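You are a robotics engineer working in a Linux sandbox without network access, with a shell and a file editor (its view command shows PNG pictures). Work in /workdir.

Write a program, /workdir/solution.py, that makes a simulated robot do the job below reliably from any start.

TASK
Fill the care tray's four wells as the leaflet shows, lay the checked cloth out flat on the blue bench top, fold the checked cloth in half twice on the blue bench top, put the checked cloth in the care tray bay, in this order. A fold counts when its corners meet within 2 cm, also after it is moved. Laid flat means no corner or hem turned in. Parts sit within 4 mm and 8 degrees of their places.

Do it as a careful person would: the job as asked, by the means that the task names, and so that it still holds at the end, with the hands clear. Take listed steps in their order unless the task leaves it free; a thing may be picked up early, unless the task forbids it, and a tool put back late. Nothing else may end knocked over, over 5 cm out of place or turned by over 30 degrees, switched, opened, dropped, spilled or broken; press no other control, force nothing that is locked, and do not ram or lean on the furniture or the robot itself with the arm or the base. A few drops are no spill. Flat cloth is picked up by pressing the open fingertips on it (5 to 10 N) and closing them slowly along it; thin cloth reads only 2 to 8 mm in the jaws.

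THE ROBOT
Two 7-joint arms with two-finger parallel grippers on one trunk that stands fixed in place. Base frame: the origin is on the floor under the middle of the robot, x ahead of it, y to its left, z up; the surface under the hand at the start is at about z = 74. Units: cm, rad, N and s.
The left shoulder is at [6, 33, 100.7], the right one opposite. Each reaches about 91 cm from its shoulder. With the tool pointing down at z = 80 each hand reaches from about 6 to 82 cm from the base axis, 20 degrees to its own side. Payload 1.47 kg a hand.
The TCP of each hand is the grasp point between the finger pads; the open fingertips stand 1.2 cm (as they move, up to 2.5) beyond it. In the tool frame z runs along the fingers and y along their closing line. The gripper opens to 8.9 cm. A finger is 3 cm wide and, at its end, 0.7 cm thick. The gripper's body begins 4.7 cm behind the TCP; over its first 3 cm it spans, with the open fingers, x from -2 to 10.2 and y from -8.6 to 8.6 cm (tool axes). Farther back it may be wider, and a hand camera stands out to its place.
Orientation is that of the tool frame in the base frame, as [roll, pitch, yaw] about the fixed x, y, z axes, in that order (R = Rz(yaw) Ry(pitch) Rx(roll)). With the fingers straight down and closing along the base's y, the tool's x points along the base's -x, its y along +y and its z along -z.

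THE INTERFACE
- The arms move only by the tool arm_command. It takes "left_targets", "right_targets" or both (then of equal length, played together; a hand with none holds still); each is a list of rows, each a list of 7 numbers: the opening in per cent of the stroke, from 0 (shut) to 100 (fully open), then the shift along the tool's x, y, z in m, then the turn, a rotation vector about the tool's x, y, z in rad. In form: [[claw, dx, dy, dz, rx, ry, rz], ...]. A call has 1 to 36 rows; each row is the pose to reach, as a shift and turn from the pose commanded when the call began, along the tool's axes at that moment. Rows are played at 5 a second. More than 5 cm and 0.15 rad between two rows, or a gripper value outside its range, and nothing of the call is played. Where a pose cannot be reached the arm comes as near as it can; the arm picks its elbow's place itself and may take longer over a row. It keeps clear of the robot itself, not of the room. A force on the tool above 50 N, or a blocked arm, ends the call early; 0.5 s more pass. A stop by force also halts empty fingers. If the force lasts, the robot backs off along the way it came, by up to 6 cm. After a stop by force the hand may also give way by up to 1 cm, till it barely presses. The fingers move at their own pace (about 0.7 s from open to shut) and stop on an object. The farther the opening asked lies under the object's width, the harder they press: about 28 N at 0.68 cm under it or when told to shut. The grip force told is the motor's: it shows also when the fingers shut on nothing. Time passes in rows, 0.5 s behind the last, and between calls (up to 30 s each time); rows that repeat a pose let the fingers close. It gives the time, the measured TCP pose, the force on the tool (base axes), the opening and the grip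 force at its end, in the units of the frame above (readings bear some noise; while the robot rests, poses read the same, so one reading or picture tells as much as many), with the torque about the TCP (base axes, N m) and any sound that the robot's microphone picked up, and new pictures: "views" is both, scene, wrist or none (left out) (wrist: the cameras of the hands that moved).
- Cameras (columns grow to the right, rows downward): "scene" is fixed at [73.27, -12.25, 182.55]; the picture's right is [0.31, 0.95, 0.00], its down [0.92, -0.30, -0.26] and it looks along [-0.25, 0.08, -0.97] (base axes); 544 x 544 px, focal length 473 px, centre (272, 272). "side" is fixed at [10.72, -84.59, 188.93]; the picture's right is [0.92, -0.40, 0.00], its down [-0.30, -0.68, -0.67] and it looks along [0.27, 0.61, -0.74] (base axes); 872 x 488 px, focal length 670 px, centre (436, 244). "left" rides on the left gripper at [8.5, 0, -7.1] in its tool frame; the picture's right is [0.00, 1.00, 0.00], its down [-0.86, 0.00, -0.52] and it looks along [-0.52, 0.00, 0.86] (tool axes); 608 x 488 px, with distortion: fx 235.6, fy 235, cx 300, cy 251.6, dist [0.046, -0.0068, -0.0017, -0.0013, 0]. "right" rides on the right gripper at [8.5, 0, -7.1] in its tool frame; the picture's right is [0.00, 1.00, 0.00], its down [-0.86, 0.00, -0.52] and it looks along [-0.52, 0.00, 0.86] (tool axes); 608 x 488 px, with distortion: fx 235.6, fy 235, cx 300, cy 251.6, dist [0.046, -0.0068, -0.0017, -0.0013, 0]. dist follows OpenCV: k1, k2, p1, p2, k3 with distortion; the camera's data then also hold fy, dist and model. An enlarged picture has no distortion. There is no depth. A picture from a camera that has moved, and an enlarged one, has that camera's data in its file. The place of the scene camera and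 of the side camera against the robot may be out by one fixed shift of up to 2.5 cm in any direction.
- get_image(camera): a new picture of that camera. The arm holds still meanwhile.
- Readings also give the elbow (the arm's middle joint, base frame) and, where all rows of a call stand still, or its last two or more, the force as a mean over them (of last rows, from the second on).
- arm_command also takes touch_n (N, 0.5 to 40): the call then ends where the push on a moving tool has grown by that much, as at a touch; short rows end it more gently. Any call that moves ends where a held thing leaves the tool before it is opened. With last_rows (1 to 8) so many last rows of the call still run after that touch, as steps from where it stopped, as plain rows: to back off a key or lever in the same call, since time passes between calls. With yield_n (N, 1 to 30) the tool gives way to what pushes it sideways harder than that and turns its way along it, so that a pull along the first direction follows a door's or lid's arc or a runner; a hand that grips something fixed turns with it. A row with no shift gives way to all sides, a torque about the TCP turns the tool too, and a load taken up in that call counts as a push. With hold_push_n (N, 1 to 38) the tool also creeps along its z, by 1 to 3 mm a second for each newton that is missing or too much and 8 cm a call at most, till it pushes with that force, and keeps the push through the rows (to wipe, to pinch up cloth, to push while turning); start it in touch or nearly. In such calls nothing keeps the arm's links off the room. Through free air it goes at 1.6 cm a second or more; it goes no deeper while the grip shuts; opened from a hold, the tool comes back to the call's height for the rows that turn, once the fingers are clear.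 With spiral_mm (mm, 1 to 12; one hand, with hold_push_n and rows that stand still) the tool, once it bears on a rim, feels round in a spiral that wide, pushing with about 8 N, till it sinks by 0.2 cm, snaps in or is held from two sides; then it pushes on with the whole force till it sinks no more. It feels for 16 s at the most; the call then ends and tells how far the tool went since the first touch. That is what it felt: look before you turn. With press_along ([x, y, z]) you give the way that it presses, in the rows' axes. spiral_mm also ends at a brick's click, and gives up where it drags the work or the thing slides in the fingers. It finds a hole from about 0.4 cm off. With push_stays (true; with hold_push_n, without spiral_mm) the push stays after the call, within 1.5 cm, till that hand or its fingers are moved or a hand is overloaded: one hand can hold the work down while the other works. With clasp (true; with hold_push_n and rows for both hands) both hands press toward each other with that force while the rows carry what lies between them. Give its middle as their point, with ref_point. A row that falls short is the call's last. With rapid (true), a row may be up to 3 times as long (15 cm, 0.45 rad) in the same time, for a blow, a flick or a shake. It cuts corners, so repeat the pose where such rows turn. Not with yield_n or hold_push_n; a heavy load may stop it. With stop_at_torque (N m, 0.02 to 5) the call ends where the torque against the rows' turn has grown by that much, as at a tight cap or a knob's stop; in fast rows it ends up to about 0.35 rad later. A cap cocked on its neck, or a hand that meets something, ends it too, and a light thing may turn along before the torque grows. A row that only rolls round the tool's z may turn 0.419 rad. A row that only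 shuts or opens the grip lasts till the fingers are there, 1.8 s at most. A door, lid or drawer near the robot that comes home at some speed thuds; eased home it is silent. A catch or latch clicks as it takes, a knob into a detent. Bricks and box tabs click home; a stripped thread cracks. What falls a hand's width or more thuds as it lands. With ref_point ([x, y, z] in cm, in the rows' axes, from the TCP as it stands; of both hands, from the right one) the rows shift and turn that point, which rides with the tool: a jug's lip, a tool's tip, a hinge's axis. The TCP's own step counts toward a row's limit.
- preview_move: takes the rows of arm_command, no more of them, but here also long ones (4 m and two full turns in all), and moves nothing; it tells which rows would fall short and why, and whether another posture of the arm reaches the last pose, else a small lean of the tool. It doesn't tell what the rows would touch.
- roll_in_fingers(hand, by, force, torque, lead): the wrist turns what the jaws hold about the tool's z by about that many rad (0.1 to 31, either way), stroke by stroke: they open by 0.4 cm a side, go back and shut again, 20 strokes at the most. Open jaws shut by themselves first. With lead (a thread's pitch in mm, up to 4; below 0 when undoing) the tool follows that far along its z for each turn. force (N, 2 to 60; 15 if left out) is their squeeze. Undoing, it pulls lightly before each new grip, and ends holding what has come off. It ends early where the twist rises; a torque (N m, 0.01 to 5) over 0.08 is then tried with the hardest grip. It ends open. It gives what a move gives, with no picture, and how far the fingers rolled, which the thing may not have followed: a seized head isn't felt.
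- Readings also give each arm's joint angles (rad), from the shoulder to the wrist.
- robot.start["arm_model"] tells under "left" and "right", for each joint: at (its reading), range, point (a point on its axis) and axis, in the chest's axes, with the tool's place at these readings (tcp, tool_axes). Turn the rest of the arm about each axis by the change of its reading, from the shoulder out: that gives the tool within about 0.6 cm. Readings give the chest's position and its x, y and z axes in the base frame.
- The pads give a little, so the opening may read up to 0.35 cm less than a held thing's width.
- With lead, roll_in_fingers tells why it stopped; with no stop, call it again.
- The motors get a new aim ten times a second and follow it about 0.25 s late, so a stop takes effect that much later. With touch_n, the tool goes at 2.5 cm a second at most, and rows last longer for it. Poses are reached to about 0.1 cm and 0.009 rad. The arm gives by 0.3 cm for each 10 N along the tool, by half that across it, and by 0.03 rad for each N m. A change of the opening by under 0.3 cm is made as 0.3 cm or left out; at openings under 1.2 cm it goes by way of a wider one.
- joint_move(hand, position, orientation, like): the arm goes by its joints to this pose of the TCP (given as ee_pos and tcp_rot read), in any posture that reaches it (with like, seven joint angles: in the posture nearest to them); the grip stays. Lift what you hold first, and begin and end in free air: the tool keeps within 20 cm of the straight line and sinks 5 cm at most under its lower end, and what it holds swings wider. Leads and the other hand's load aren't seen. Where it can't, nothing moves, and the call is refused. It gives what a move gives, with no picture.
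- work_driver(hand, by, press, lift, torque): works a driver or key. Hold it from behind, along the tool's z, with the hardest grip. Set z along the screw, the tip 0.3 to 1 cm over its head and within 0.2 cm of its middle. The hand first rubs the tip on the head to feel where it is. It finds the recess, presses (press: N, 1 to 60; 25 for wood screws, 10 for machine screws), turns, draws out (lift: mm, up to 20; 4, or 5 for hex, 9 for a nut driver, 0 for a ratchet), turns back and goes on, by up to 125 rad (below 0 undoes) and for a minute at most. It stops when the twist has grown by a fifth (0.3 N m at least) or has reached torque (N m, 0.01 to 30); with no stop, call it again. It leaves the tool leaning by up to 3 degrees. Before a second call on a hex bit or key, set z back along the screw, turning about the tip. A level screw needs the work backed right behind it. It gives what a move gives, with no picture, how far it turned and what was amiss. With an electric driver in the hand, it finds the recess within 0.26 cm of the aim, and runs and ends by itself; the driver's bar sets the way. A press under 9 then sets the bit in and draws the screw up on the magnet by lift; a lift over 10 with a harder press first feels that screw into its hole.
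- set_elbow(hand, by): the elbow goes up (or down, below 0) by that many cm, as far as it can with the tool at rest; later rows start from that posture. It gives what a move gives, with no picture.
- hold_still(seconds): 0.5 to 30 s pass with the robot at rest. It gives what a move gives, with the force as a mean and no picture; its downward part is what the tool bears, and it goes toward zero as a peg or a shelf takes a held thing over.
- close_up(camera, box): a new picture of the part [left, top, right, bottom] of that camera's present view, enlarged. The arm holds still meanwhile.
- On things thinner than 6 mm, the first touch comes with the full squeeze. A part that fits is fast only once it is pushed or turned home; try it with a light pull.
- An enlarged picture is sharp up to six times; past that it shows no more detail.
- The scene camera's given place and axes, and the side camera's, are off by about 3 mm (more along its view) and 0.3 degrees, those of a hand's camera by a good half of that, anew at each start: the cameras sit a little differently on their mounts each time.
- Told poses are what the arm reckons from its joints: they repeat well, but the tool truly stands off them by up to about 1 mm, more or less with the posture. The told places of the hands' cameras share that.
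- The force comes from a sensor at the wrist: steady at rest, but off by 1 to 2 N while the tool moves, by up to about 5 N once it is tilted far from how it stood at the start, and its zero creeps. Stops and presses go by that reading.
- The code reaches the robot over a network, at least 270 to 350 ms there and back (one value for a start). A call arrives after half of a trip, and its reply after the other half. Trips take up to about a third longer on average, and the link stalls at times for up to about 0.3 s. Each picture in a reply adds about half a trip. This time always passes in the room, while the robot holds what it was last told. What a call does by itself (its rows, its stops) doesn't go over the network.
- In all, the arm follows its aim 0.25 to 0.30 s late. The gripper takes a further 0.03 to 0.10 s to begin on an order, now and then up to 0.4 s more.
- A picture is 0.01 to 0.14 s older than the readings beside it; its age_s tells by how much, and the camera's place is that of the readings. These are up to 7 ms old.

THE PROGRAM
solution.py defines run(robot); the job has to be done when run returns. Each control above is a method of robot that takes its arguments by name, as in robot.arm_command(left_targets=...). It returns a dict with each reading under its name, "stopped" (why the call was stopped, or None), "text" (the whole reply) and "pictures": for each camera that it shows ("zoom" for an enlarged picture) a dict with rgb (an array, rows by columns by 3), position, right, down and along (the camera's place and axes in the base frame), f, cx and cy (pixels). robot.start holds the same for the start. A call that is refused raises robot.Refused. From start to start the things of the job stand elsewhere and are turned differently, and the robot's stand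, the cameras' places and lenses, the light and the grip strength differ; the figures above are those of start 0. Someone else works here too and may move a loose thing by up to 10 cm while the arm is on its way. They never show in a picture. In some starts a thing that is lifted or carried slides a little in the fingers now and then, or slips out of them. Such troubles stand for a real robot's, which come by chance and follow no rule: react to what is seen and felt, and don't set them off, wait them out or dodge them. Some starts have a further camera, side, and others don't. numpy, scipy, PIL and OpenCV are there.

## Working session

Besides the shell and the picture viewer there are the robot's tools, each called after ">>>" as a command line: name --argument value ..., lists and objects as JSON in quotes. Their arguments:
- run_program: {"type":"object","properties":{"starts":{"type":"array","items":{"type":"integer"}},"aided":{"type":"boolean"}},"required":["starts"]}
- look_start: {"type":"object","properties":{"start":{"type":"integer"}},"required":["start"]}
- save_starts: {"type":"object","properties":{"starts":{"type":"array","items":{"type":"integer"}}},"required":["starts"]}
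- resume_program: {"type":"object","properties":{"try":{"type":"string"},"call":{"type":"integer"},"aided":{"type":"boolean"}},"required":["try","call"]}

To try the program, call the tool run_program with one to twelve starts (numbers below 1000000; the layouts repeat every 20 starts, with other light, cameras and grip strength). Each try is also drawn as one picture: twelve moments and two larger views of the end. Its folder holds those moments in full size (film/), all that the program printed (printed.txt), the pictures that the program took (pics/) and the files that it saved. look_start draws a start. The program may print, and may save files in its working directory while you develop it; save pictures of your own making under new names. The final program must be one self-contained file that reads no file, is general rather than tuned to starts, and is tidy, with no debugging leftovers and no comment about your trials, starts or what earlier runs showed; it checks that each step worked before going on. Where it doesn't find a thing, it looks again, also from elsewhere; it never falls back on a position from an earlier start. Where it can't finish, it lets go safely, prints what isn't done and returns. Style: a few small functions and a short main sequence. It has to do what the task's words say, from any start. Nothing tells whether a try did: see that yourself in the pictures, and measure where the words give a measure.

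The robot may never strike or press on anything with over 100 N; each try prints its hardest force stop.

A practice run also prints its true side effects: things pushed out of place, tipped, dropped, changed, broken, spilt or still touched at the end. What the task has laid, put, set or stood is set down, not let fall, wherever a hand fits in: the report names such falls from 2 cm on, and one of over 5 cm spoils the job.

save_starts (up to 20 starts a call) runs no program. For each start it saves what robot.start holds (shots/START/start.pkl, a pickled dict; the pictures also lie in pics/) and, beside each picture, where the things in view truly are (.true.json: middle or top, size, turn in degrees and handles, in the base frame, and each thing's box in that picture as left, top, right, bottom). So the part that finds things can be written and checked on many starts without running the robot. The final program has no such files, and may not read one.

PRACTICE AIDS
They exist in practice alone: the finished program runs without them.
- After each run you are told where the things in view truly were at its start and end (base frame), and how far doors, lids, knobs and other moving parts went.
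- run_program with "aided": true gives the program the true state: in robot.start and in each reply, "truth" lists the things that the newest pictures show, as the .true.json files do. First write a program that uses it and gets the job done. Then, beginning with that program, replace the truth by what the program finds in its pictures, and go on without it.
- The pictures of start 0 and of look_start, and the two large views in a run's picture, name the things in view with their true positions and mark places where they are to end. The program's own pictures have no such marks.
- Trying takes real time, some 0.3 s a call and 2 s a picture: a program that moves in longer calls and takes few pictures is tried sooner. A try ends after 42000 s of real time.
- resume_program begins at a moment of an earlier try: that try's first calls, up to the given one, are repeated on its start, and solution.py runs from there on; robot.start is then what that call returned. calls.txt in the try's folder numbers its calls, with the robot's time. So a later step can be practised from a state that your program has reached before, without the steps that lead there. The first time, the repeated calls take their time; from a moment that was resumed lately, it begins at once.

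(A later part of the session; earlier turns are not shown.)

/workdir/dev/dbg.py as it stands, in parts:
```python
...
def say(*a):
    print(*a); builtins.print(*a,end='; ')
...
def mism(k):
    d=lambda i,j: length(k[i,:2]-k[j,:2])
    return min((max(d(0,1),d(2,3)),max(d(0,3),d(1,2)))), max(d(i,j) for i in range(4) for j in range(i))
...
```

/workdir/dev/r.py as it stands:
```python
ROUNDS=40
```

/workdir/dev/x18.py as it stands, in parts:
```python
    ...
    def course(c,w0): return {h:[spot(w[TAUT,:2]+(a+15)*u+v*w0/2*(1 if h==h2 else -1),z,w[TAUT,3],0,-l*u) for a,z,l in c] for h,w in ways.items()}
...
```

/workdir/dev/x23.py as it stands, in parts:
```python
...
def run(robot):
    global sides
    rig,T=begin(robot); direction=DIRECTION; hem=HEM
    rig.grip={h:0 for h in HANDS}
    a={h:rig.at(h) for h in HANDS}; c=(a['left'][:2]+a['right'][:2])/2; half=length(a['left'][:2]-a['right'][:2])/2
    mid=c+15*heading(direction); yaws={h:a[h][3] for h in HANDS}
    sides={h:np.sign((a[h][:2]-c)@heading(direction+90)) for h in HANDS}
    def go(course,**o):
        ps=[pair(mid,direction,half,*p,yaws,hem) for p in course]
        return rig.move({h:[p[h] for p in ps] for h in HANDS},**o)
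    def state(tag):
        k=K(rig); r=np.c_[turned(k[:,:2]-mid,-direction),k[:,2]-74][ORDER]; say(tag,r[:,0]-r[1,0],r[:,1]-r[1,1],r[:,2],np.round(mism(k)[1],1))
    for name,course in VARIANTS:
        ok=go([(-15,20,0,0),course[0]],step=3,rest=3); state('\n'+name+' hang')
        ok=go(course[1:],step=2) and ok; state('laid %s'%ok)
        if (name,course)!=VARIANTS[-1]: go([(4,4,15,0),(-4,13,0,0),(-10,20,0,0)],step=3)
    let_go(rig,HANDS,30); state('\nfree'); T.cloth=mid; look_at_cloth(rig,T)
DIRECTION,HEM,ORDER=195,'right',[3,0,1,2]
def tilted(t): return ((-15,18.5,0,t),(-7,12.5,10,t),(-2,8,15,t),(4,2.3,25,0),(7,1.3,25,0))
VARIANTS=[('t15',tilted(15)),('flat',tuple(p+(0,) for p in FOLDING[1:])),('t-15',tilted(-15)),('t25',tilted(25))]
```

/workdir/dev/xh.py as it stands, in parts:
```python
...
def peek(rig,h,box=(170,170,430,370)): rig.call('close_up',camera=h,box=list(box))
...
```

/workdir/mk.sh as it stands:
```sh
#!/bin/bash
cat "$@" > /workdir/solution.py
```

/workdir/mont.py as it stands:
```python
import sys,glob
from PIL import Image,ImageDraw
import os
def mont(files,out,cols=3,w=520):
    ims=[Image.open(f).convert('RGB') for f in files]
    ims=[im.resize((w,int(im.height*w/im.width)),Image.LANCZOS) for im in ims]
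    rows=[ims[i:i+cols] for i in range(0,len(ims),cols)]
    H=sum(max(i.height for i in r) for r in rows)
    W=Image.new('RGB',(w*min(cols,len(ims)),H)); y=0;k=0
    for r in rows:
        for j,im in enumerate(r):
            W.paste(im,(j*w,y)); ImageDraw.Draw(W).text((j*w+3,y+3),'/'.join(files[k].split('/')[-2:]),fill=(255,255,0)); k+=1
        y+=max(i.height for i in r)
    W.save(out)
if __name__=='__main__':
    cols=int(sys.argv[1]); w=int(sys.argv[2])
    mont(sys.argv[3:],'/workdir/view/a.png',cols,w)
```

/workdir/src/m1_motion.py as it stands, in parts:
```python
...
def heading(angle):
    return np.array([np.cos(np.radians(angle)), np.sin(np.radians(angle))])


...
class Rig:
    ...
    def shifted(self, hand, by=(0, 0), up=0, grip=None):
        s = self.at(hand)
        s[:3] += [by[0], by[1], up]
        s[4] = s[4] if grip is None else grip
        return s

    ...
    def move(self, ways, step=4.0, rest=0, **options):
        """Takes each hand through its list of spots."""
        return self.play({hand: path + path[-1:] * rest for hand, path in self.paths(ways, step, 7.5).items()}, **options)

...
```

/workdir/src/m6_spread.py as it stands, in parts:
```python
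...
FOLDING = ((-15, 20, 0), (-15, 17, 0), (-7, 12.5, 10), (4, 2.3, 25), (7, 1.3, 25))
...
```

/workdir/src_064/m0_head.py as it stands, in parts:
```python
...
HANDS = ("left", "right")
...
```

```bash
cd /workdir; python3 - <<'EOF'
s=open('dev/x23.py').read()
a=s.index("    for name,course in VARIANTS:"); b=s.index("DIRECTION,HEM")
s=s[:a]+'''    box=(100,130,500,430)
    for p in ((-15,17,0,0),(-10,14.2,6,0),(-7,12.5,10,0),(-2,8,17,0),(4,2.3,25,0),(7,1.3,25,0),(8,2.5,45,0)):
        go([p],step=2); state('\\n%s'%(p,)); peek(rig,hem,box)
    rig.move({h:[rig.shifted(h,grip=25)] for h in HANDS},rest=1); peek(rig,hem,box); state('\\nopen')
'''+s[b:]
open('dev/x24.py','w').write(s)
EOF
./mk.sh src/m[0-7]*.py dev/dbg.py dev/r.py dev/xh.py dev/x24.py
```

```text
(no output)
```

>>> resume_program --try "064_start82" --call 224 --aided true

```text
start 82: the program ran to its end; ended at 586 s after 16 calls; force stops 0; side effects: oiling cloth is still touched; picture: runs/079_start82/film.png
truly, at the start (base frame, cm): flax oil bottle middle [59.7, -39.8, 78.9], turned 18.0 degrees; wax tin middle [56.9, 8.3, 75.7], turned 19.0 degrees; scouring salt jar middle [65.5, -24.8, 77.5], turned 177.0 degrees; pot brush middle [59.8, -3.4, 77.5], turned -91.0 degrees; checked cloth middle [58.6, 44.3, 75.7], its own corners [[53.2, 51.0, 74.1], [46.3, 44.6, 75.2], [68.2, 44.4, 74.1], [64.5, 54.7, 74.1]], 28% lying open; blue bench top top [63.0, 10.0, 74.0], turned -90.0 degrees; care tray bay top [43.5, -23.0, 74.6], turned -90.0 degrees; care tray middle [46.6, -23.0, 75.4], turned -90.0 degrees; leaflet middle [82.7, -29.0, 87.3], turned -92.0 degrees
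truly, at the end (base frame, cm): flax oil bottle middle [57.5, -14.8, 80.3], turned 14.0 degrees; wax tin middle [57.4, -20.3, 77.1], turned -70.0 degrees; scouring salt jar middle [57.4, -25.8, 78.9], turned -121.0 degrees; pot brush middle [57.5, -31.1, 78.9], turned -150.0 degrees; checked cloth middle [48.9, 18.6, 74.5], its own corners [[59.0, 13.2, 74.1], [58.8, 13.0, 74.2], [58.7, 12.3, 74.4], [57.0, 12.4, 74.1]], 26% lying open; blue bench top top [63.0, 10.0, 74.0], turned -90.0 degrees; care tray bay top [43.5, -23.0, 74.6], turned -90.0 degrees; care tray middle [46.6, -23.0, 75.4], turned -90.0 degrees

(-15, 17, 0, 0) [1.2, 0.0, -2.2, -3.1] [-0.2, 0.0, -0.8, 0.0] [2.3, 1.3, 1.9, 2.5] 4.3; 
(-10, 14.2, 6, 0) [4.3, 0.0, -0.6, -1.1] [0.3, 0.0, -0.0, 0.7] [0.1, 0.1, 0.1, 0.1] 5.4; 
(-7, 12.5, 10, 0) [4.5, 0.0, -0.4, -0.8] [1.0, 0.0, 0.0, 0.7] [0.1, 0.1, 0.1, 0.3] 5.3; 
(-2, 8, 17, 0) [4.2, 0.0, -0.5, -0.9] [0.9, 0.0, 0.0, 0.6] [0.1, 0.1, 0.2, 0.3] 5.0; 
(4, 2.3, 25, 0) [3.2, 0.0, 0.1, 0.2] [0.7, 0.0, 0.2, 0.9] [0.1, 0.1, 0.2, 0.3] 3.3; 
(7, 1.3, 25, 0) [2.2, 0.0, 0.2, 0.4] [0.5, 0.0, 0.3, 0.8] [0.1, 0.1, 0.2, 0.4] 2.3; 
(8, 2.5, 45, 0) [2.0, 0.0, 0.2, 0.4] [0.3, 0.0, 0.3, 0.8] [0.1, 0.1, 0.2, 0.3] 2.1; 
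open [2.1, 0.0, 0.2, 0.5] [0.3, 0.0, 0.1, 0.8] [0.1, 0.1, 0.2, 0.4] 2.2;
```

```bash
cd /workdir && d=$(ls -d runs/* | sort -V | tail -1); python3 mont.py 4 480 $(ls $d/pics/*zoom.png | tail -8)
```

```text
(no output)
```

View /workdir/view/a.png

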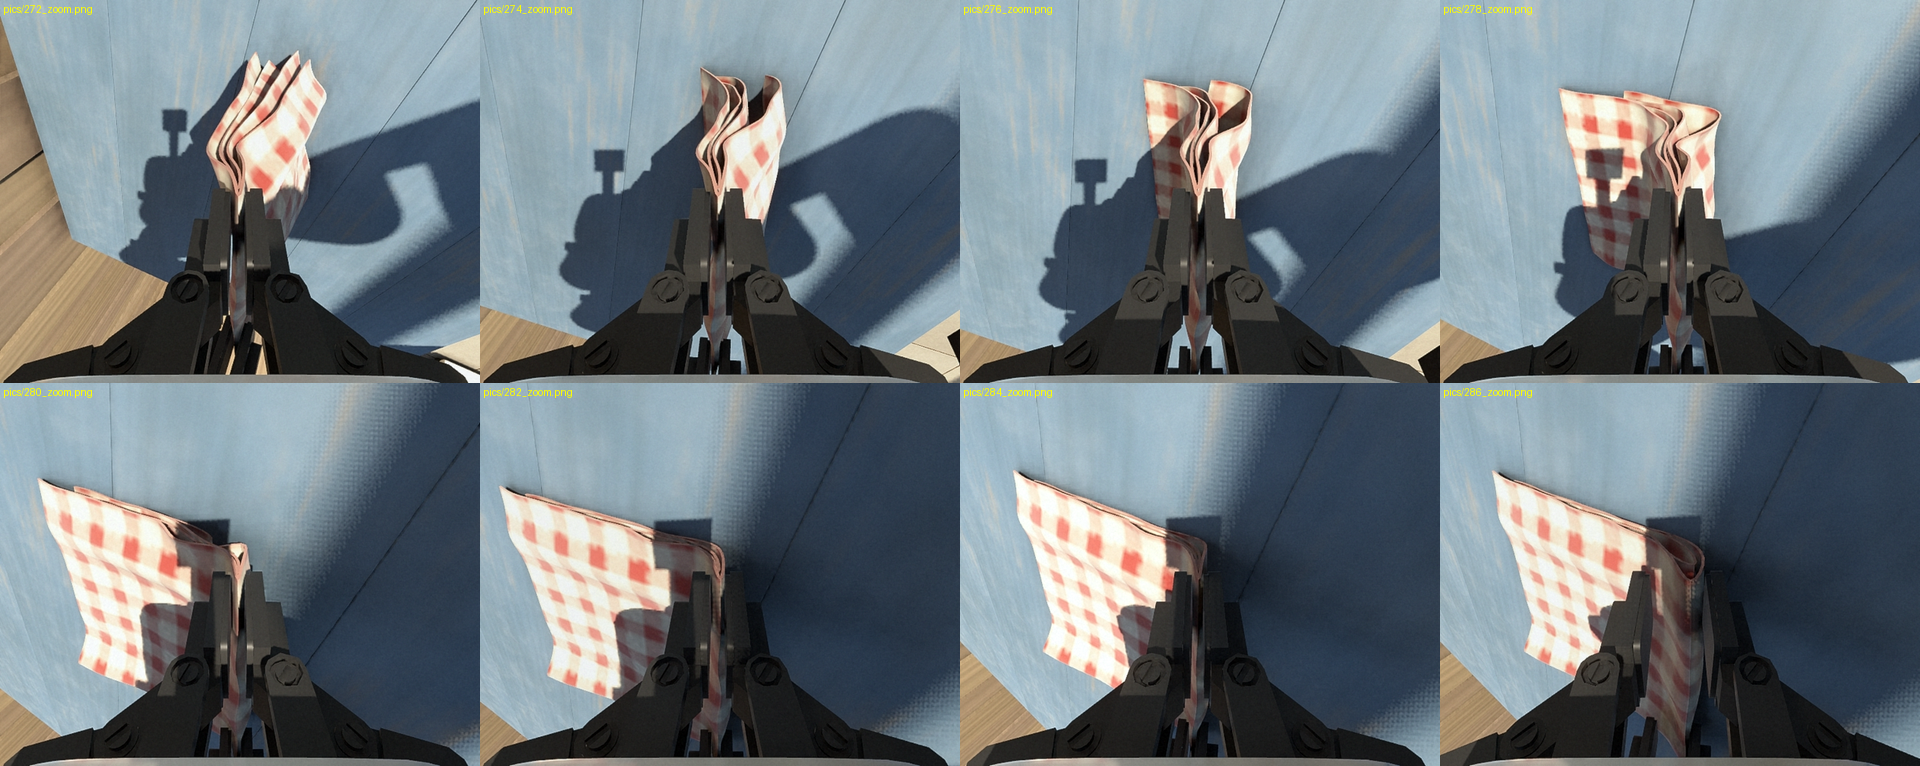

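```bash
cd /workdir; python3 - <<'EOF'
s=open('dev/x24.py').read()
a=s.index("    for p in ((-15"); b=s.index("    rig.move({h:[rig.shifted(h,grip=25)]")
s=s[:a]+'''    go([p+(0,) for p in FOLDING[2:]],step=2); state('\\nlaid'); peek(rig,hem,box)
    for p in ((10,1.3,25,0),(13,3,25,0),(16,3,45,0),(19,4.5,60,0)):
        ok=go([p],step=1.5); state('\\n%s %s'%(p,ok)); peek(rig,hem,box)
    go([(21,1.5,30,0)],step=1.5); state('\\nend')
'''+s[b:]
s=s.replace("box=(100,130,500,430)","box=(100,170,400,395)")
open('dev/x25.py','w').write(s)
EOF
./mk.sh src/m[0-7]*.py dev/dbg.py dev/r.py dev/xh.py dev/x25.py
```

```text
(no output)
```

>>> resume_program --try "064_start82" --call 224 --aided true

```text
start 82: the program ran to its end; ended at 586 s after 13 calls; force stops 0; side effects: oiling cloth is still touched; picture: runs/080_start82/film.png
truly, at the start (base frame, cm): flax oil bottle middle [59.7, -39.8, 78.9], turned 18.0 degrees; wax tin middle [56.9, 8.3, 75.7], turned 19.0 degrees; scouring salt jar middle [65.5, -24.8, 77.5], turned 177.0 degrees; pot brush middle [59.8, -3.4, 77.5], turned -91.0 degrees; checked cloth middle [58.6, 44.3, 75.7], its own corners [[53.2, 51.0, 74.1], [46.3, 44.6, 75.2], [68.2, 44.4, 74.1], [64.5, 54.7, 74.1]], 28% lying open; blue bench top top [63.0, 10.0, 74.0], turned -90.0 degrees; care tray bay top [43.5, -23.0, 74.6], turned -90.0 degrees; care tray middle [46.6, -23.0, 75.4], turned -90.0 degrees; leaflet middle [82.7, -29.0, 87.3], turned -92.0 degrees
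truly, at the end (base frame, cm): flax oil bottle middle [57.5, -14.8, 80.3], turned 14.0 degrees; wax tin middle [57.4, -20.3, 77.1], turned -70.0 degrees; scouring salt jar middle [57.4, -25.8, 78.9], turned -121.0 degrees; pot brush middle [57.5, -31.1, 78.9], turned -150.0 degrees; checked cloth middle [44.6, 15.3, 74.5], its own corners [[52.4, 7.0, 74.1], [52.2, 7.0, 74.3], [51.9, 6.6, 74.5], [50.8, 7.0, 74.1]], 25% lying open; blue bench top top [63.0, 10.0, 74.0], turned -90.0 degrees; care tray bay top [43.5, -23.0, 74.6], turned -90.0 degrees; care tray middle [46.6, -23.0, 75.4], turned -90.0 degrees

laid [1.9, 0.0, 0.1, 0.3] [0.2, 0.0, -0.0, 0.4] [0.1, 0.1, 0.3, 0.4] 1.9; 
(10, 1.3, 25, 0) False [1.8, 0.0, 0.2, 0.5] [0.0, 0.0, -0.1, 0.4] [0.1, 0.1, 0.3, 0.4] 1.8; 
(13, 3, 25, 0) False [1.8, 0.0, 0.2, 0.6] [-0.1, 0.0, -0.1, 0.4] [0.1, 0.1, 0.3, 0.4] 1.8; 
(16, 3, 45, 0) False [1.8, 0.0, 0.2, 0.6] [-0.3, 0.0, -0.1, 0.4] [0.1, 0.1, 0.3, 0.5] 1.8; 
(19, 4.5, 60, 0) False [1.7, 0.0, 0.2, 0.6] [-0.3, 0.0, -0.1, 0.3] [0.1, 0.1, 0.3, 0.5] 1.7; 
end [1.6, 0.0, 0.2, 0.7] [-0.4, 0.0, -0.1, 0.3] [0.1, 0.1, 0.3, 0.5] 1.7; 
open [1.5, 0.0, 0.2, 0.6] [-0.4, 0.0, -0.1, 0.3] [0.1, 0.1, 0.3, 0.5] 1.6;
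```

```bash
cd /workdir && d=$(ls -d runs/* | sort -V | tail -1); python3 mont.py 3 480 $(ls $d/pics/*zoom.png | tail -6)
```

```text
(no output)
```

View /workdir/view/a.png

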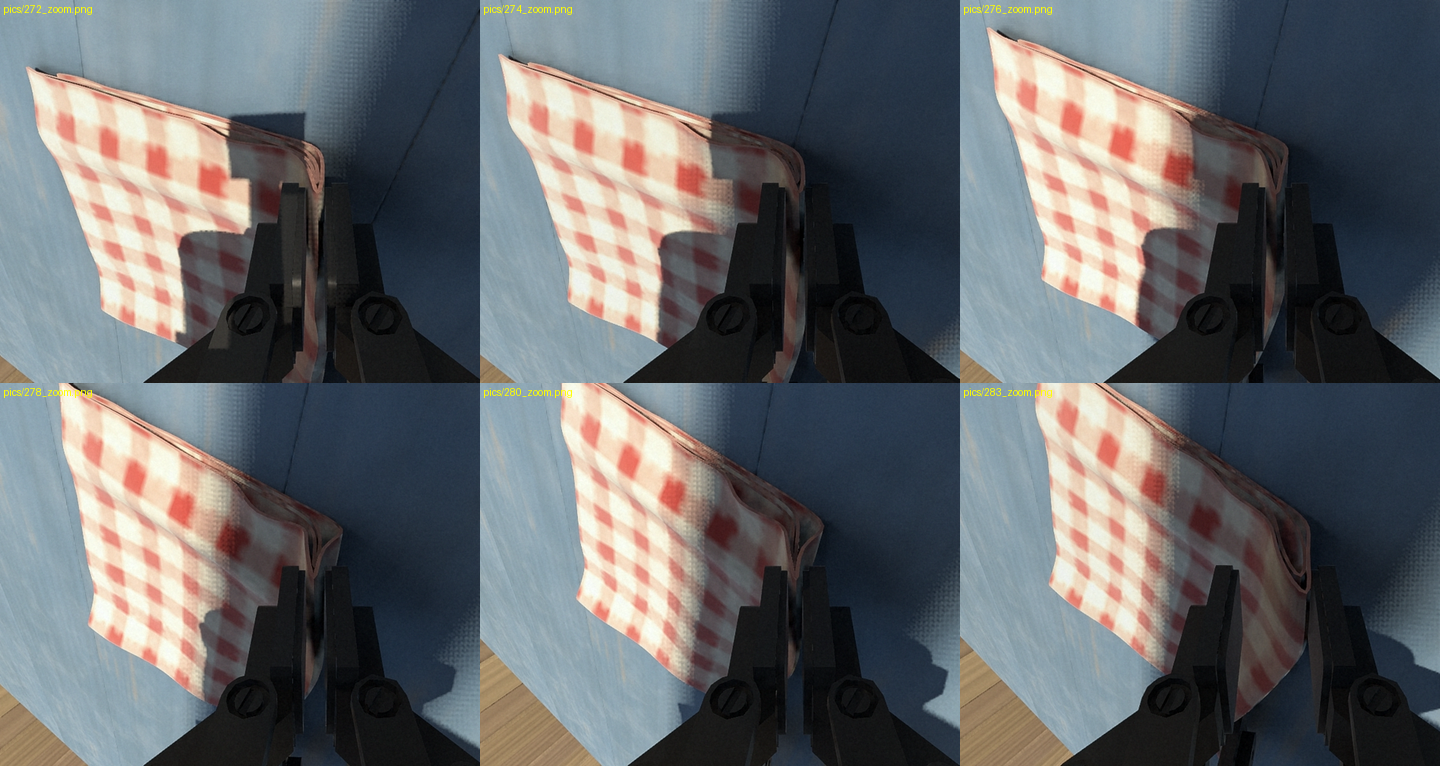

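```bash
cd /workdir && grep -m2 SHORT runs/080_start82/log.txt | cut -c1-200; python3 - <<'EOF'
s=open('dev/x23.py').read()
s=s.replace("mid=c+15*heading(direction)","mid=np.array([55,9.])")
s=s.replace("go([(-15,20,0,0),course[0]]","go([(-13,20,15,0),course[0]]").replace("[(4,4,15,0),(-4,13,0,0),(-10,20,0,0)]","[(4,6,25,0),(-4,13,15,0),(-10,20,15,0)]")
a=s.index("def tilted")
s=s[:a]+'''def lead(l,z): return ((-13,17,15,0),(-6,12.5,25,0),(3,z+1.5,l,0),(8,z,l,0))
VARIANTS=[('l50',lead(50,3)),('l25',lead(25,1.3)),('l50h',lead(50,5)),('l65',lead(65,5))]
'''
open('dev/x26.py','w').write(s)
EOF
./mk.sh src/m[0-7]*.py dev/dbg.py dev/r.py dev/xh.py dev/x26.py
```

```text
(no output)
```

>>> resume_program --try "064_start82" --call 224 --aided true

```text
start 82: the program ran to its end; ended at 624 s after 20 calls; force stops 0; side effects: none; picture: runs/081_start82/film.png
truly, at the start (base frame, cm): flax oil bottle middle [59.7, -39.8, 78.9], turned 18.0 degrees; wax tin middle [56.9, 8.3, 75.7], turned 19.0 degrees; scouring salt jar middle [65.5, -24.8, 77.5], turned 177.0 degrees; pot brush middle [59.8, -3.4, 77.5], turned -91.0 degrees; checked cloth middle [58.6, 44.3, 75.7], its own corners [[53.2, 51.0, 74.1], [46.3, 44.6, 75.2], [68.2, 44.4, 74.1], [64.5, 54.7, 74.1]], 28% lying open; blue bench top top [63.0, 10.0, 74.0], turned -90.0 degrees; care tray bay top [43.5, -23.0, 74.6], turned -90.0 degrees; care tray middle [46.6, -23.0, 75.4], turned -90.0 degrees; leaflet middle [82.7, -29.0, 87.3], turned -92.0 degrees
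truly, at the end (base frame, cm): flax oil bottle middle [57.5, -14.8, 80.3], turned 14.0 degrees; wax tin middle [57.4, -20.3, 77.1], turned -70.0 degrees; scouring salt jar middle [57.4, -25.8, 78.9], turned -121.0 degrees; pot brush middle [57.5, -31.1, 78.9], turned -150.0 degrees; checked cloth middle [52.8, 8.2, 74.4], its own corners [[62.8, 2.6, 74.1], [62.9, 3.0, 74.2], [62.8, 2.4, 74.5], [61.3, 2.1, 74.1]], 27% lying open; blue bench top top [63.0, 10.0, 74.0], turned -90.0 degrees; care tray bay top [43.5, -23.0, 74.6], turned -90.0 degrees; care tray middle [46.6, -23.0, 75.4], turned -90.0 degrees

l50 hang [0.2, 0.0, -2.2, -2.7] [-0.1, 0.0, -0.5, 0.2] [2.1, 1.2, 1.6, 2.1] 2.9; laid True [1.8, 0.0, -0.2, 0.2] [0.4, 0.0, -0.4, 0.4] [0.1, 0.1, 0.2, 0.4] 2.1; 
l25 hang [0.0, 0.0, -2.4, -2.7] [-0.3, 0.0, -0.8, -0.2] [2.0, 1.2, 1.5, 2.0] 2.8; laid True [1.7, 0.0, -0.1, 0.2] [0.2, 0.0, -0.2, 0.3] [0.1, 0.1, 0.2, 0.4] 1.9; 
l50h hang [0.2, 0.0, -2.0, -2.3] [-0.4, 0.0, -0.8, -0.2] [1.9, 1.1, 1.3, 1.9] 2.5; laid True [1.6, 0.0, -0.2, -0.3] [-0.0, 0.0, -0.5, 0.1] [0.1, 0.1, 0.2, 0.4] 1.8; 
l65 hang [0.1, 0.0, -1.7, -2.0] [-0.3, 0.0, -0.8, -0.1] [2.0, 1.1, 1.4, 2.0] 2.1; laid True [1.6, 0.0, -0.2, -0.1] [0.1, 0.0, -0.4, 0.2] [0.1, 0.1, 0.2, 0.4] 1.8; 
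free [1.6, 0.0, -0.2, 0.1] [0.1, 0.0, -0.4, 0.2] [0.1, 0.1, 0.2, 0.5] 1.8; 20: 27% (1.8)
```

```bash
cd /workdir; python3 - <<'EOF'
s=open('dev/x23.py').read()
s=s.replace("        ok=go(course[1:],step=2) and ok;","        go(course[1:2],step=2); state('touch')\n        ok=go(course[2:],step=2) and ok;")
a=s.index("def tilted")
s=s[:a]+'''def steep(*p): return ((-15,17,0,0),*[q+(0,) for q in p],(4,2.3,25,0),(7,1.3,25,0))
VARIANTS=[('1:1',steep((-10,12,5))),('1:1.6',steep((-12,12.2,5))),('1:2.5',steep((-13.4,13,0),(-7,10,10))),('1:1 long',steep((-6,8,10)))]
'''
open('dev/x27.py','w').write(s)
EOF
./mk.sh src/m[0-7]*.py dev/dbg.py dev/r.py dev/xh.py dev/x27.py
```

```text
(no output)
```

>>> resume_program --try "064_start82" --call 224 --aided true

```text
start 82: the program ran to its end; ended at 630 s after 24 calls; force stops 0; side effects: none; picture: runs/082_start82/film.png
truly, at the start (base frame, cm): flax oil bottle middle [59.7, -39.8, 78.9], turned 18.0 degrees; wax tin middle [56.9, 8.3, 75.7], turned 19.0 degrees; scouring salt jar middle [65.5, -24.8, 77.5], turned 177.0 degrees; pot brush middle [59.8, -3.4, 77.5], turned -91.0 degrees; checked cloth middle [58.6, 44.3, 75.7], its own corners [[53.2, 51.0, 74.1], [46.3, 44.6, 75.2], [68.2, 44.4, 74.1], [64.5, 54.7, 74.1]], 28% lying open; blue bench top top [63.0, 10.0, 74.0], turned -90.0 degrees; care tray bay top [43.5, -23.0, 74.6], turned -90.0 degrees; care tray middle [46.6, -23.0, 75.4], turned -90.0 degrees; leaflet middle [82.7, -29.0, 87.3], turned -92.0 degrees
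truly, at the end (base frame, cm): flax oil bottle middle [57.5, -14.8, 80.3], turned 14.0 degrees; wax tin middle [57.4, -20.3, 77.1], turned -70.0 degrees; scouring salt jar middle [57.4, -25.8, 78.9], turned -121.0 degrees; pot brush middle [57.5, -31.1, 78.9], turned -150.0 degrees; checked cloth middle [49.0, 18.8, 74.5], its own corners [[59.3, 13.4, 74.1], [53.9, 17.3, 76.0], [58.9, 14.2, 74.4], [57.6, 13.0, 74.1]], 26% lying open; blue bench top top [63.0, 10.0, 74.0], turned -90.0 degrees; care tray bay top [43.5, -23.0, 74.6], turned -90.0 degrees

1:1 hang [0.9, 0.0, -2.4, -3.4] [-0.4, 0.0, -0.8, -0.0] [2.4, 1.3, 1.9, 2.4] 4.4; touch [3.0, 0.0, -0.7, -1.3] [0.5, 0.0, -0.0, 0.7] [0.1, 0.1, 0.1, 0.2] 4.3; laid True [1.9, 0.0, 0.1, 0.3] [0.4, 0.0, 0.2, 0.5] [0.1, 0.1, 0.2, 0.4] 1.9; 
1:1.6 hang [0.3, 0.0, -2.1, -2.9] [-0.8, 0.0, -1.0, -0.3] [2.4, 1.4, 1.7, 2.3] 3.2; touch [1.6, 0.0, -0.9, -2.2] [-0.0, 0.0, -0.1, 0.1] [0.1, 0.1, 0.1, 0.1] 3.8; laid True [1.3, 0.0, -0.1, 0.1] [-0.0, 0.0, -0.1, 0.2] [0.1, 0.1, 0.2, 0.5] 1.5; 
1:2.5 hang [1.7, 0.0, -1.6, -2.3] [-0.5, 0.0, -0.7, -0.1] [2.4, 1.3, 1.7, 2.2] 4.1; touch [1.8, 0.0, -1.2, -4.5] [0.0, 0.0, -2.9, -1.4] [0.1, 0.1, 2.1, 0.1] 6.4; laid True [1.3, 0.0, 5.0, -0.1] [-0.0, 0.0, -5.5, -1.4] [0.1, 0.4, 2.0, 0.6] 7.4; 
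1:1 long hang [0.6, 0.0, -3.1, -3.6] [-0.7, 0.0, -2.0, -0.2] [2.3, 1.4, 2.8, 2.2] 4.2; touch [2.2, 0.0, 1.9, -2.7] [0.0, 0.0, -5.4, -1.0] [0.1, 0.1, 1.7, 0.1] 6.3; laid True [1.6, 0.0, 4.1, 0.2] [-0.0, 0.0, -5.0, -0.8] [0.1, 0.1, 2.1, 0.4] 6.5; 
free [1.7, 0.0, 4.2, 0.2] [-0.1, 0.0, -5.2, -0.9] [0.1, 0.1, 2.0, 0.4] 6.7; 24: 26%
```

```bash
cd /workdir; python3 - <<'EOF'
s=open('dev/x26.py').read()
s=s.replace("        ok=go(course[1:],step=2) and ok;","        go(course[1:2],step=2); state('touch'); go(course[2:3],step=2); state('drag')\n        ok=go(course[3:],step=2) and ok;")
s=s.replace("say(tag,r[:,0]-r[1,0],r[:,1]-r[1,1],r[:,2],np.round(mism(k)[1],1))","say(tag,r[:,0]-r[1,0],np.round(r[1,0],1),np.round(mism(k)[1],1))")
a=s.index("def lead")
s=s[:a]+'''def drag(z): x=-14+(17-z); return ((-14,17,15,0),(x,z,15,0),(x+9,z,20,0),(10,2.3,25,0),(12,1.3,25,0))
VARIANTS=[('%s'%z,drag(z)) for z in (12.5,10.5,8,5.5)]
'''
open('dev/x28.py','w').write(s)
EOF
./mk.sh src/m[0-7]*.py dev/dbg.py dev/r.py dev/xh.py dev/x28.py
```

```text
(no output)
```

>>> resume_program --try "064_start82" --call 224 --aided true

```text
start 82: the program ran to its end; ended at 640 s after 28 calls; force stops 0; side effects: none; picture: runs/083_start82/film.png
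truly, at the start (base frame, cm): flax oil bottle middle [59.7, -39.8, 78.9], turned 18.0 degrees; wax tin middle [56.9, 8.3, 75.7], turned 19.0 degrees; scouring salt jar middle [65.5, -24.8, 77.5], turned 177.0 degrees; pot brush middle [59.8, -3.4, 77.5], turned -91.0 degrees; checked cloth middle [58.6, 44.3, 75.7], its own corners [[53.2, 51.0, 74.1], [46.3, 44.6, 75.2], [68.2, 44.4, 74.1], [64.5, 54.7, 74.1]], 28% lying open; blue bench top top [63.0, 10.0, 74.0], turned -90.0 degrees; care tray bay top [43.5, -23.0, 74.6], turned -90.0 degrees; care tray middle [46.6, -23.0, 75.4], turned -90.0 degrees; leaflet middle [82.7, -29.0, 87.3], turned -92.0 degrees
truly, at the end (base frame, cm): flax oil bottle middle [57.5, -14.8, 80.3], turned 14.0 degrees; wax tin middle [57.4, -20.3, 77.1], turned -70.0 degrees; scouring salt jar middle [57.4, -25.8, 78.9], turned -121.0 degrees; pot brush middle [57.5, -31.1, 78.9], turned -150.0 degrees; checked cloth middle [50.4, 7.4, 74.4], its own corners [[60.5, 1.8, 74.2], [60.6, 2.0, 74.3], [60.3, 1.6, 74.6], [59.0, 1.2, 74.1]], 26% lying open; blue bench top top [63.0, 10.0, 74.0], turned -90.0 degrees; care tray bay top [43.5, -23.0, 74.6], turned -90.0 degrees; care tray middle [46.6, -23.0, 75.4], turned -90.0 degrees

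12.5 hang [0.1, 0.0, -1.9, -2.3] -14.2 2.4; touch [2.7, 0.0, -0.9, -1.2] -12.9 3.8; drag [2.1, 0.0, -0.7, -1.1] -6.0 3.2; laid True [1.6, 0.0, -0.1, 0.2] -3.5 1.8; 
10.5 hang [0.2, 0.0, -1.2, -1.7] -14.2 2.0; touch [2.1, 0.0, -0.2, -0.9] -13.9 3.0; drag [2.0, 0.0, -0.2, -0.7] -6.7 2.6; laid True [1.5, 0.0, -0.1, 0.2] -3.6 1.7; 
8 hang [0.3, 0.0, -1.2, -1.6] -14.2 2.0; touch [2.3, 0.0, -0.4, -0.7] -13.9 3.0; drag [2.0, 0.0, -0.3, -0.7] -6.7 2.7; laid True [1.6, 0.0, 0.1, 0.3] -3.6 1.6; 
5.5 hang [0.2, 0.0, -1.3, -1.7] -14.3 2.0; touch [2.3, 0.0, -0.3, -0.6] -14.1 2.9; drag [1.9, 0.0, -0.2, -0.4] -6.6 2.3; laid True [1.6, 0.0, -0.1, 0.2] -3.4 1.8; 
free [1.6, 0.0, -0.1, 0.2] -3.4 1.8; 28: 26% (1.8)
```

```bash
cd /workdir
sed -n '/^def scoop\|^def tow\|^def stow\|^def put_cloth/,/^# ------/p' src_064/m7_fold.py | head -120; for r in 80 82 83 84 85 87 89 90 91; do echo "== $r"; grep -A12 "^FOLD2 " runs/064_start$r/log.txt | grep -E "LOOK|pinch right|STOW" | tail -4 | cut -c1-215; done
```

```text
def towing(course, ahead):
    """The spots that tow the folded cloth along a course of places and heights, the hand turning as the cloth does."""
    way, tail = [], course[0][:2] - 9 * ahead
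    for a, b in zip(course, course[1:]):
        for point in np.linspace(a, b, int(length(b - a) / 2) + 2)[1:]:
            ahead = unit(point[:2] - tail)
            tail = point[:2] - 9 * ahead
            way.append(spot(point, point[2], angle_of(ahead) + 90, 0, -20 * ahead))
    return way


def stow(rig, things, cloth, crease_side):
    """Takes the folded cloth by the middle of its crease and tows it over the rim into the bay, its layers lying
    on each other all the way. Returns where it then is, and which way its crease faces."""
    park(rig, "left")
    survey(rig, things)
    crease, opposite = max((ends[::way] for ends in middle_lines(cloth) for way in (1, -1)),
                           key=lambda ends: ends[0] @ heading(crease_side))
    outward = unit(crease - opposite)
    grasp, held = spot(crease - outward, 0.9, angle_of(outward) + 90, 45, -5 * outward), crease - 3 * outward
    course = [np.r_[held, 1], np.r_[held, 4]]
    course += [np.r_[things.tray.place(BAY + (-0.3, y)), height] for y, height in ((19, 7), (2, 7), (-4, 3.1), (-6.5, 1.9))]
    if rig.move({"right": [grasp + [0, 0, 15, 0, 0, 0, 0]]}) and pinch_up(rig, {"right": grasp}, 0.3, -2 * outward):
        if not rig.move({"right": towing(course, outward)}, step=2.5) and holding(rig, ["right"]):
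            rig.move({"right": [rig.shifted("right", up=1.9 - rig.at("right")[2])]}, step=0.5, touch_n=5)
        if DEBUG: info(rig, ['right'], 'stow'); cc(rig)
    end = rig.at("right")
    let_go(rig, ["right"], 30)
    return end[:2] - 6 * heading(end[3] - 90), end[3] - 90


def put_cloth_away(rig, things):
    """Looks at the cloth and does the next thing that it needs, till it lies folded in the bay.

    A fold is made by lifting the cloth by its middle line, so that its halves hang together, and laying it down."""
    spreader, expected, creases = Spreader(), np.array([52., 35]), []
    for _ in range(ROUNDS):
        cloth = look_at_cloth(rig, things, expected)
        if spreader.smooth(rig, things, cloth):
            expected = cloth.centre
            continue
        times = next((times for times in range(len(creases) + 1) if cloth.lies_folded(times)), None)
        if times == 2 and things.tray.distance(cloth.outline, BAY, BAY_HALF).max() < 0.3:
            return
        plan = None
        if times == 0:
            plan = first_possible(rig, first_fold_plans(things, cloth))
        elif times == 1:
            plan = first_possible(rig, second_fold_plans(things, cloth, creases[0]))
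        if plan:
            done, expected = relay(rig, plan)
            creases = creases[:times] + [plan.direction] * done
            if DEBUG: say('FOLD%d' % (times + 1) + ('' if done else ' FAILED'), plan.direction); folded(rig, plan)
        elif times == 2 and things.free_bench(cloth.outline).min() > -1:
            expected, creases[1] = stow(rig, things, cloth, creases[1])
            if DEBUG: say('STOW')
        else:
            if DEBUG and times: say('NOFOLD', times)
            spreader = Spreader() if creases else spreader
            expected, creases = spreader.step(rig, things, cloth), []
    raise Trouble("the cloth does not lie folded in the bay")


# ---------------------------------------------------------------- the job
== 80
LOOK call 234 t 566.9 area 26.1 true 0.26 [[56.7, 5.5, 75.1], [56.4, 5.9, 74.9], [56.8, 6.3, 74.2], [55.0, 5.6, 74.2]] sides [17.3 16.7 16.7 17.3] gaps [0.4 0.2 0.1 0.3] mism 1.7 1.9 blunt [-0.6 -0.9 -1.  -0.8] even
   pinch right [41.9, 11.9, 0.3, -81.1, 0.0, 5.1, 1.0] F [-0.8, 0.4, 2.6] open 0.63 ff 15.6 q [0.5, 0.6, 0.5, 1.9, -0.5, 0.7, 2.7]
STOW
LOOK call 248 t 605.6 area 26.2 true 0.27 [[41.7, -20.1, 75.6], [41.3, -20.0, 75.5], [41.1, -19.7, 75.1], [41.0, -20.5, 74.8]] sides [16.9 16.6 17.1 17.5] gaps [0.2 0.3 0.3 0.7] mism 0.8 0.8 blunt [-1.  -0.9 -0.9 -0
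== 82
LOOK call 234 t 590.9 area 26.4 true 0.27 [[59.4, 13.3, 74.1], [59.3, 13.3, 74.3], [59.2, 12.8, 74.4], [57.6, 12.6, 74.1]] sides [17.1 16.7 17.3 17.2] gaps [0.1 0.3 0.5 0.2] mism 1.6 1.9 blunt [-1.1 -0.8 -0.5 -0.8] 
   pinch right [43.7, 17.5, 0.3, -75.1, 0.0, 4.9, 1.4] F [-0.4, 0.7, 2.9] open 0.56 ff 17.6 q [0.6, 0.8, 0.5, 1.6, -0.5, 0.8, 2.6]
STOW
LOOK call 248 t 626.6 area 25.8 true 0.25 [[52.0, -14.6, 74.8], [51.9, -14.8, 74.9], [52.2, -15.0, 75.2], [51.9, -15.7, 74.7]] sides [16.8 16.6 17.  17. ] gaps [0.2 0.3 0.3 0.3] mism 0.8 1.1 blunt [-0.9 -0.8 -0.8 -0
== 83
LOOK call 264 t 674.3 area 27.0 true 0.27 [[53.9, 19.4, 74.7], [52.6, 18.8, 74.1], [54.2, 19.0, 74.2], [54.4, 19.1, 74.4]] sides [17.5 17.  17.2 17.5] gaps [0.4 0.3 0.5 0.4] mism 1.4 1.8 blunt [-0.6 -0.7 -0.6 -0.6] 
   pinch right [42.5, 7.9, 0.3, -76.0, 0.0, 4.6, 1.0] F [-0.9, 0.3, 2.4] open 0.61 ff 14.3 q [0.4, 0.6, 0.5, 2.0, -0.5, 0.6, 2.5]
STOW
LOOK call 278 t 709.6 area 25.7 true 0.26 [[30.3, -23.7, 75.4], [30.6, -24.4, 74.9], [30.7, -23.6, 75.1], [30.6, -23.5, 75.3]] sides [17.2 16.5 16.7 16.8] gaps [0.2 0.1 0.2 0.2] mism 0.8 0.9 blunt [-0.9 -1.1 -1.  -0
== 84
LOOK call 270 t 690.9 area 26.8 true 0.27 [[61.0, 10.0, 74.1], [61.1, 10.1, 74.8], [62.4, 10.8, 74.6], [62.0, 10.7, 74.2]] sides [17.2 16.9 18.1 16.8] gaps [0.1 0.5 0.6 0.2] mism 0.4 1.6 blunt [-1.  -0.4 -0.2 -1. ] 
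   pinch right [57.4, 12.3, 0.4, 9.8, 0.0, 0.2, 0.3] F [0.5, 0.3, 3.2] open 0.41 ff 4.5 q [0.8, 1.0, -0.1, 1.1, 0.1, 1.0, 0.5]
LOOK call 286 t 729.6 area 26.9 true 0.27 [[61.0, 9.9, 74.1], [61.1, 9.5, 74.7], [62.3, 10.5, 74.8], [62.0, 10.4, 74.2]] sides [17.  16.7 18.1 17.4] gaps [0.2 0.6 1.  1.2] mism 0.4 1.6 blunt [-0.8 -0.3  0.3  0.7] ev
   pinch right [58.2, 12.2, 0.5, 8.9, 0.0, 0.3, -0.2] F [0.6, 0.1, 3.9] open 0.36 ff 3.7 q [0.8, 1.0, -0.1, 1.1, 0.1, 1.1, 0.5]
== 85
LOOK call 247 t 608.1 area 26.5 true 0.26 [[62.9, -2.6, 74.2], [61.6, -2.9, 74.1], [63.0, -3.8, 75.4], [63.0, -3.3, 75.0]] sides [17.3 16.9 16.7 17.4] gaps [0.2 0.3 0.2 0.3] mism 1.3 1.7 blunt [-1.  -0.7 -0.9 -0.9] 
   pinch right [48.7, 2.6, 0.7, -80.8, 0.0, 5.0, 1.2] F [-0.1, -0.2, 4.0] open 0.47 ff 28.0 q [0.2, 0.6, 0.6, 2.0, -0.6, 0.7, 2.5]
STOW
LOOK call 266 t 658.3 area 26.3 true 0.26 [[54.3, -34.4, 75.1], [54.5, -34.9, 75.0], [55.8, -35.8, 75.6], [54.5, -35.0, 76.3]] sides [17.7 16.7 16.4 17.6] gaps [1.4 0.6 0.2 1.5] mism 1.5 2.1 blunt [ 1.2 -0.5 -0.8  0
== 87
LOOK call 227 t 600.7 area 26.7 true 0.27 [[52.3, 19.1, 74.1], [50.9, 19.0, 74.1], [51.8, 19.9, 74.3], [52.2, 19.5, 74.2]] sides [17.  17.2 17.1 17.5] gaps [0.3 0.1 0.6 0.5] mism 1.3 1.4 blunt [-0.8 -1.  -0.3 -0.4] 
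   pinch right [41.9, 7.5, 0.2, -71.4, 0.0, 4.8, 1.9] F [-0.8, -0.2, 3.0] open 0.48 ff 27.8 q [0.4, 0.5, 0.5, 2.0, -0.5, 0.6, 2.4]
STOW
LOOK call 241 t 638.3 area 25.8 true 0.26 [[30.8, -24.0, 74.8], [30.5, -24.3, 74.7], [30.0, -24.1, 74.9], [30.4, -23.9, 74.9]] sides [17.1 16.5 16.8 17.1] gaps [0.3 0.1 0.3 0.3] mism 0.4 0.8 blunt [-0.8 -0.9 -0.9 -0
== 89
LOOK call 192 t 492.3 area 27.6 true 0.27 [[63.3, 7.5, 74.7], [63.8, 8.7, 74.1], [63.7, 8.4, 74.1], [62.3, 8.1, 74.1]] sides [17.2 17.  17.9 17.9] gaps [0.4 0.2 1.  0.4] mism 1.2 1.6 blunt [-0.7 -0.9  0.2 -0.5] even
   pinch right [49.7, 6.0, 0.5, -72.7, 0.0, -0.1, 0.3] F [0.7, 1.1, 2.5] open 0.23 ff 27.8 q [0.7, 0.6, -0.0, 1.7, 0.0, 0.8, 2.0]
LOOK call 208 t 535.9 area 27.6 true 0.27 [[62.4, 7.7, 75.0], [65.1, 10.1, 74.3], [65.1, 9.8, 74.2], [63.9, 9.4, 74.1]] sides [17.5 16.8 18.3 17.6] gaps [0.6 0.5 1.2 1. ] mism 2.3 3.6 blunt [-0.3 -0.6  0.2  0.3] eve
== 90
LOOK call 506 t 1340.2 area 26.7 true 0.26 [[64.0, -1.7, 74.1], [62.3, -2.2, 74.1], [64.1, -2.1, 74.7], [64.2, -1.3, 74.2]] sides [17.2 16.8 17.3 17.5] gaps [0.2 0.2 0.5 0.5] mism 1.8 2.1 blunt [-1.  -0.9 -0.5 -0.6]
   pinch right [48.7, 2.6, 0.4, -74.8, 0.0, 5.2, 1.8] F [-0.6, 0.9, 2.9] open 0.57 ff 19.2 q [0.4, 0.5, 0.4, 2.0, -0.4, 0.6, 2.3]
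STOW
== 91
LOOK call 194 t 484.3 area 26.8 true 0.26 [[52.0, 19.5, 74.1], [52.0, 19.6, 74.3], [51.7, 20.2, 74.5], [49.9, 20.1, 74.1]] sides [17.2 17.  17.5 17.1] gaps [0.3 0.2 0.3 0.4] mism 1.8 2.2 blunt [-0.8 -1.  -0.8 -0.5] 
   pinch right [42.0, 7.9, 0.7, -69.2, 0.0, 4.9, 1.8] F [0.0, 1.1, 4.9] open 0.64 ff 17.6 q [0.4, 0.5, 0.5, 2.0, -0.5, 0.6, 2.4]
STOW
LOOK call 208 t 522.7 area 28.1 true 0.26 [[25.5, -25.0, 74.8], [25.3, -25.0, 75.1], [24.6, -25.4, 75.3], [24.9, -25.5, 74.7]] sides [16.9 18.3 16.8 18.6] gaps [1.1 0.1 0.1 1.4] mism 0.3 1.0 blunt [ 0.5 -1.  -1.1  1
```

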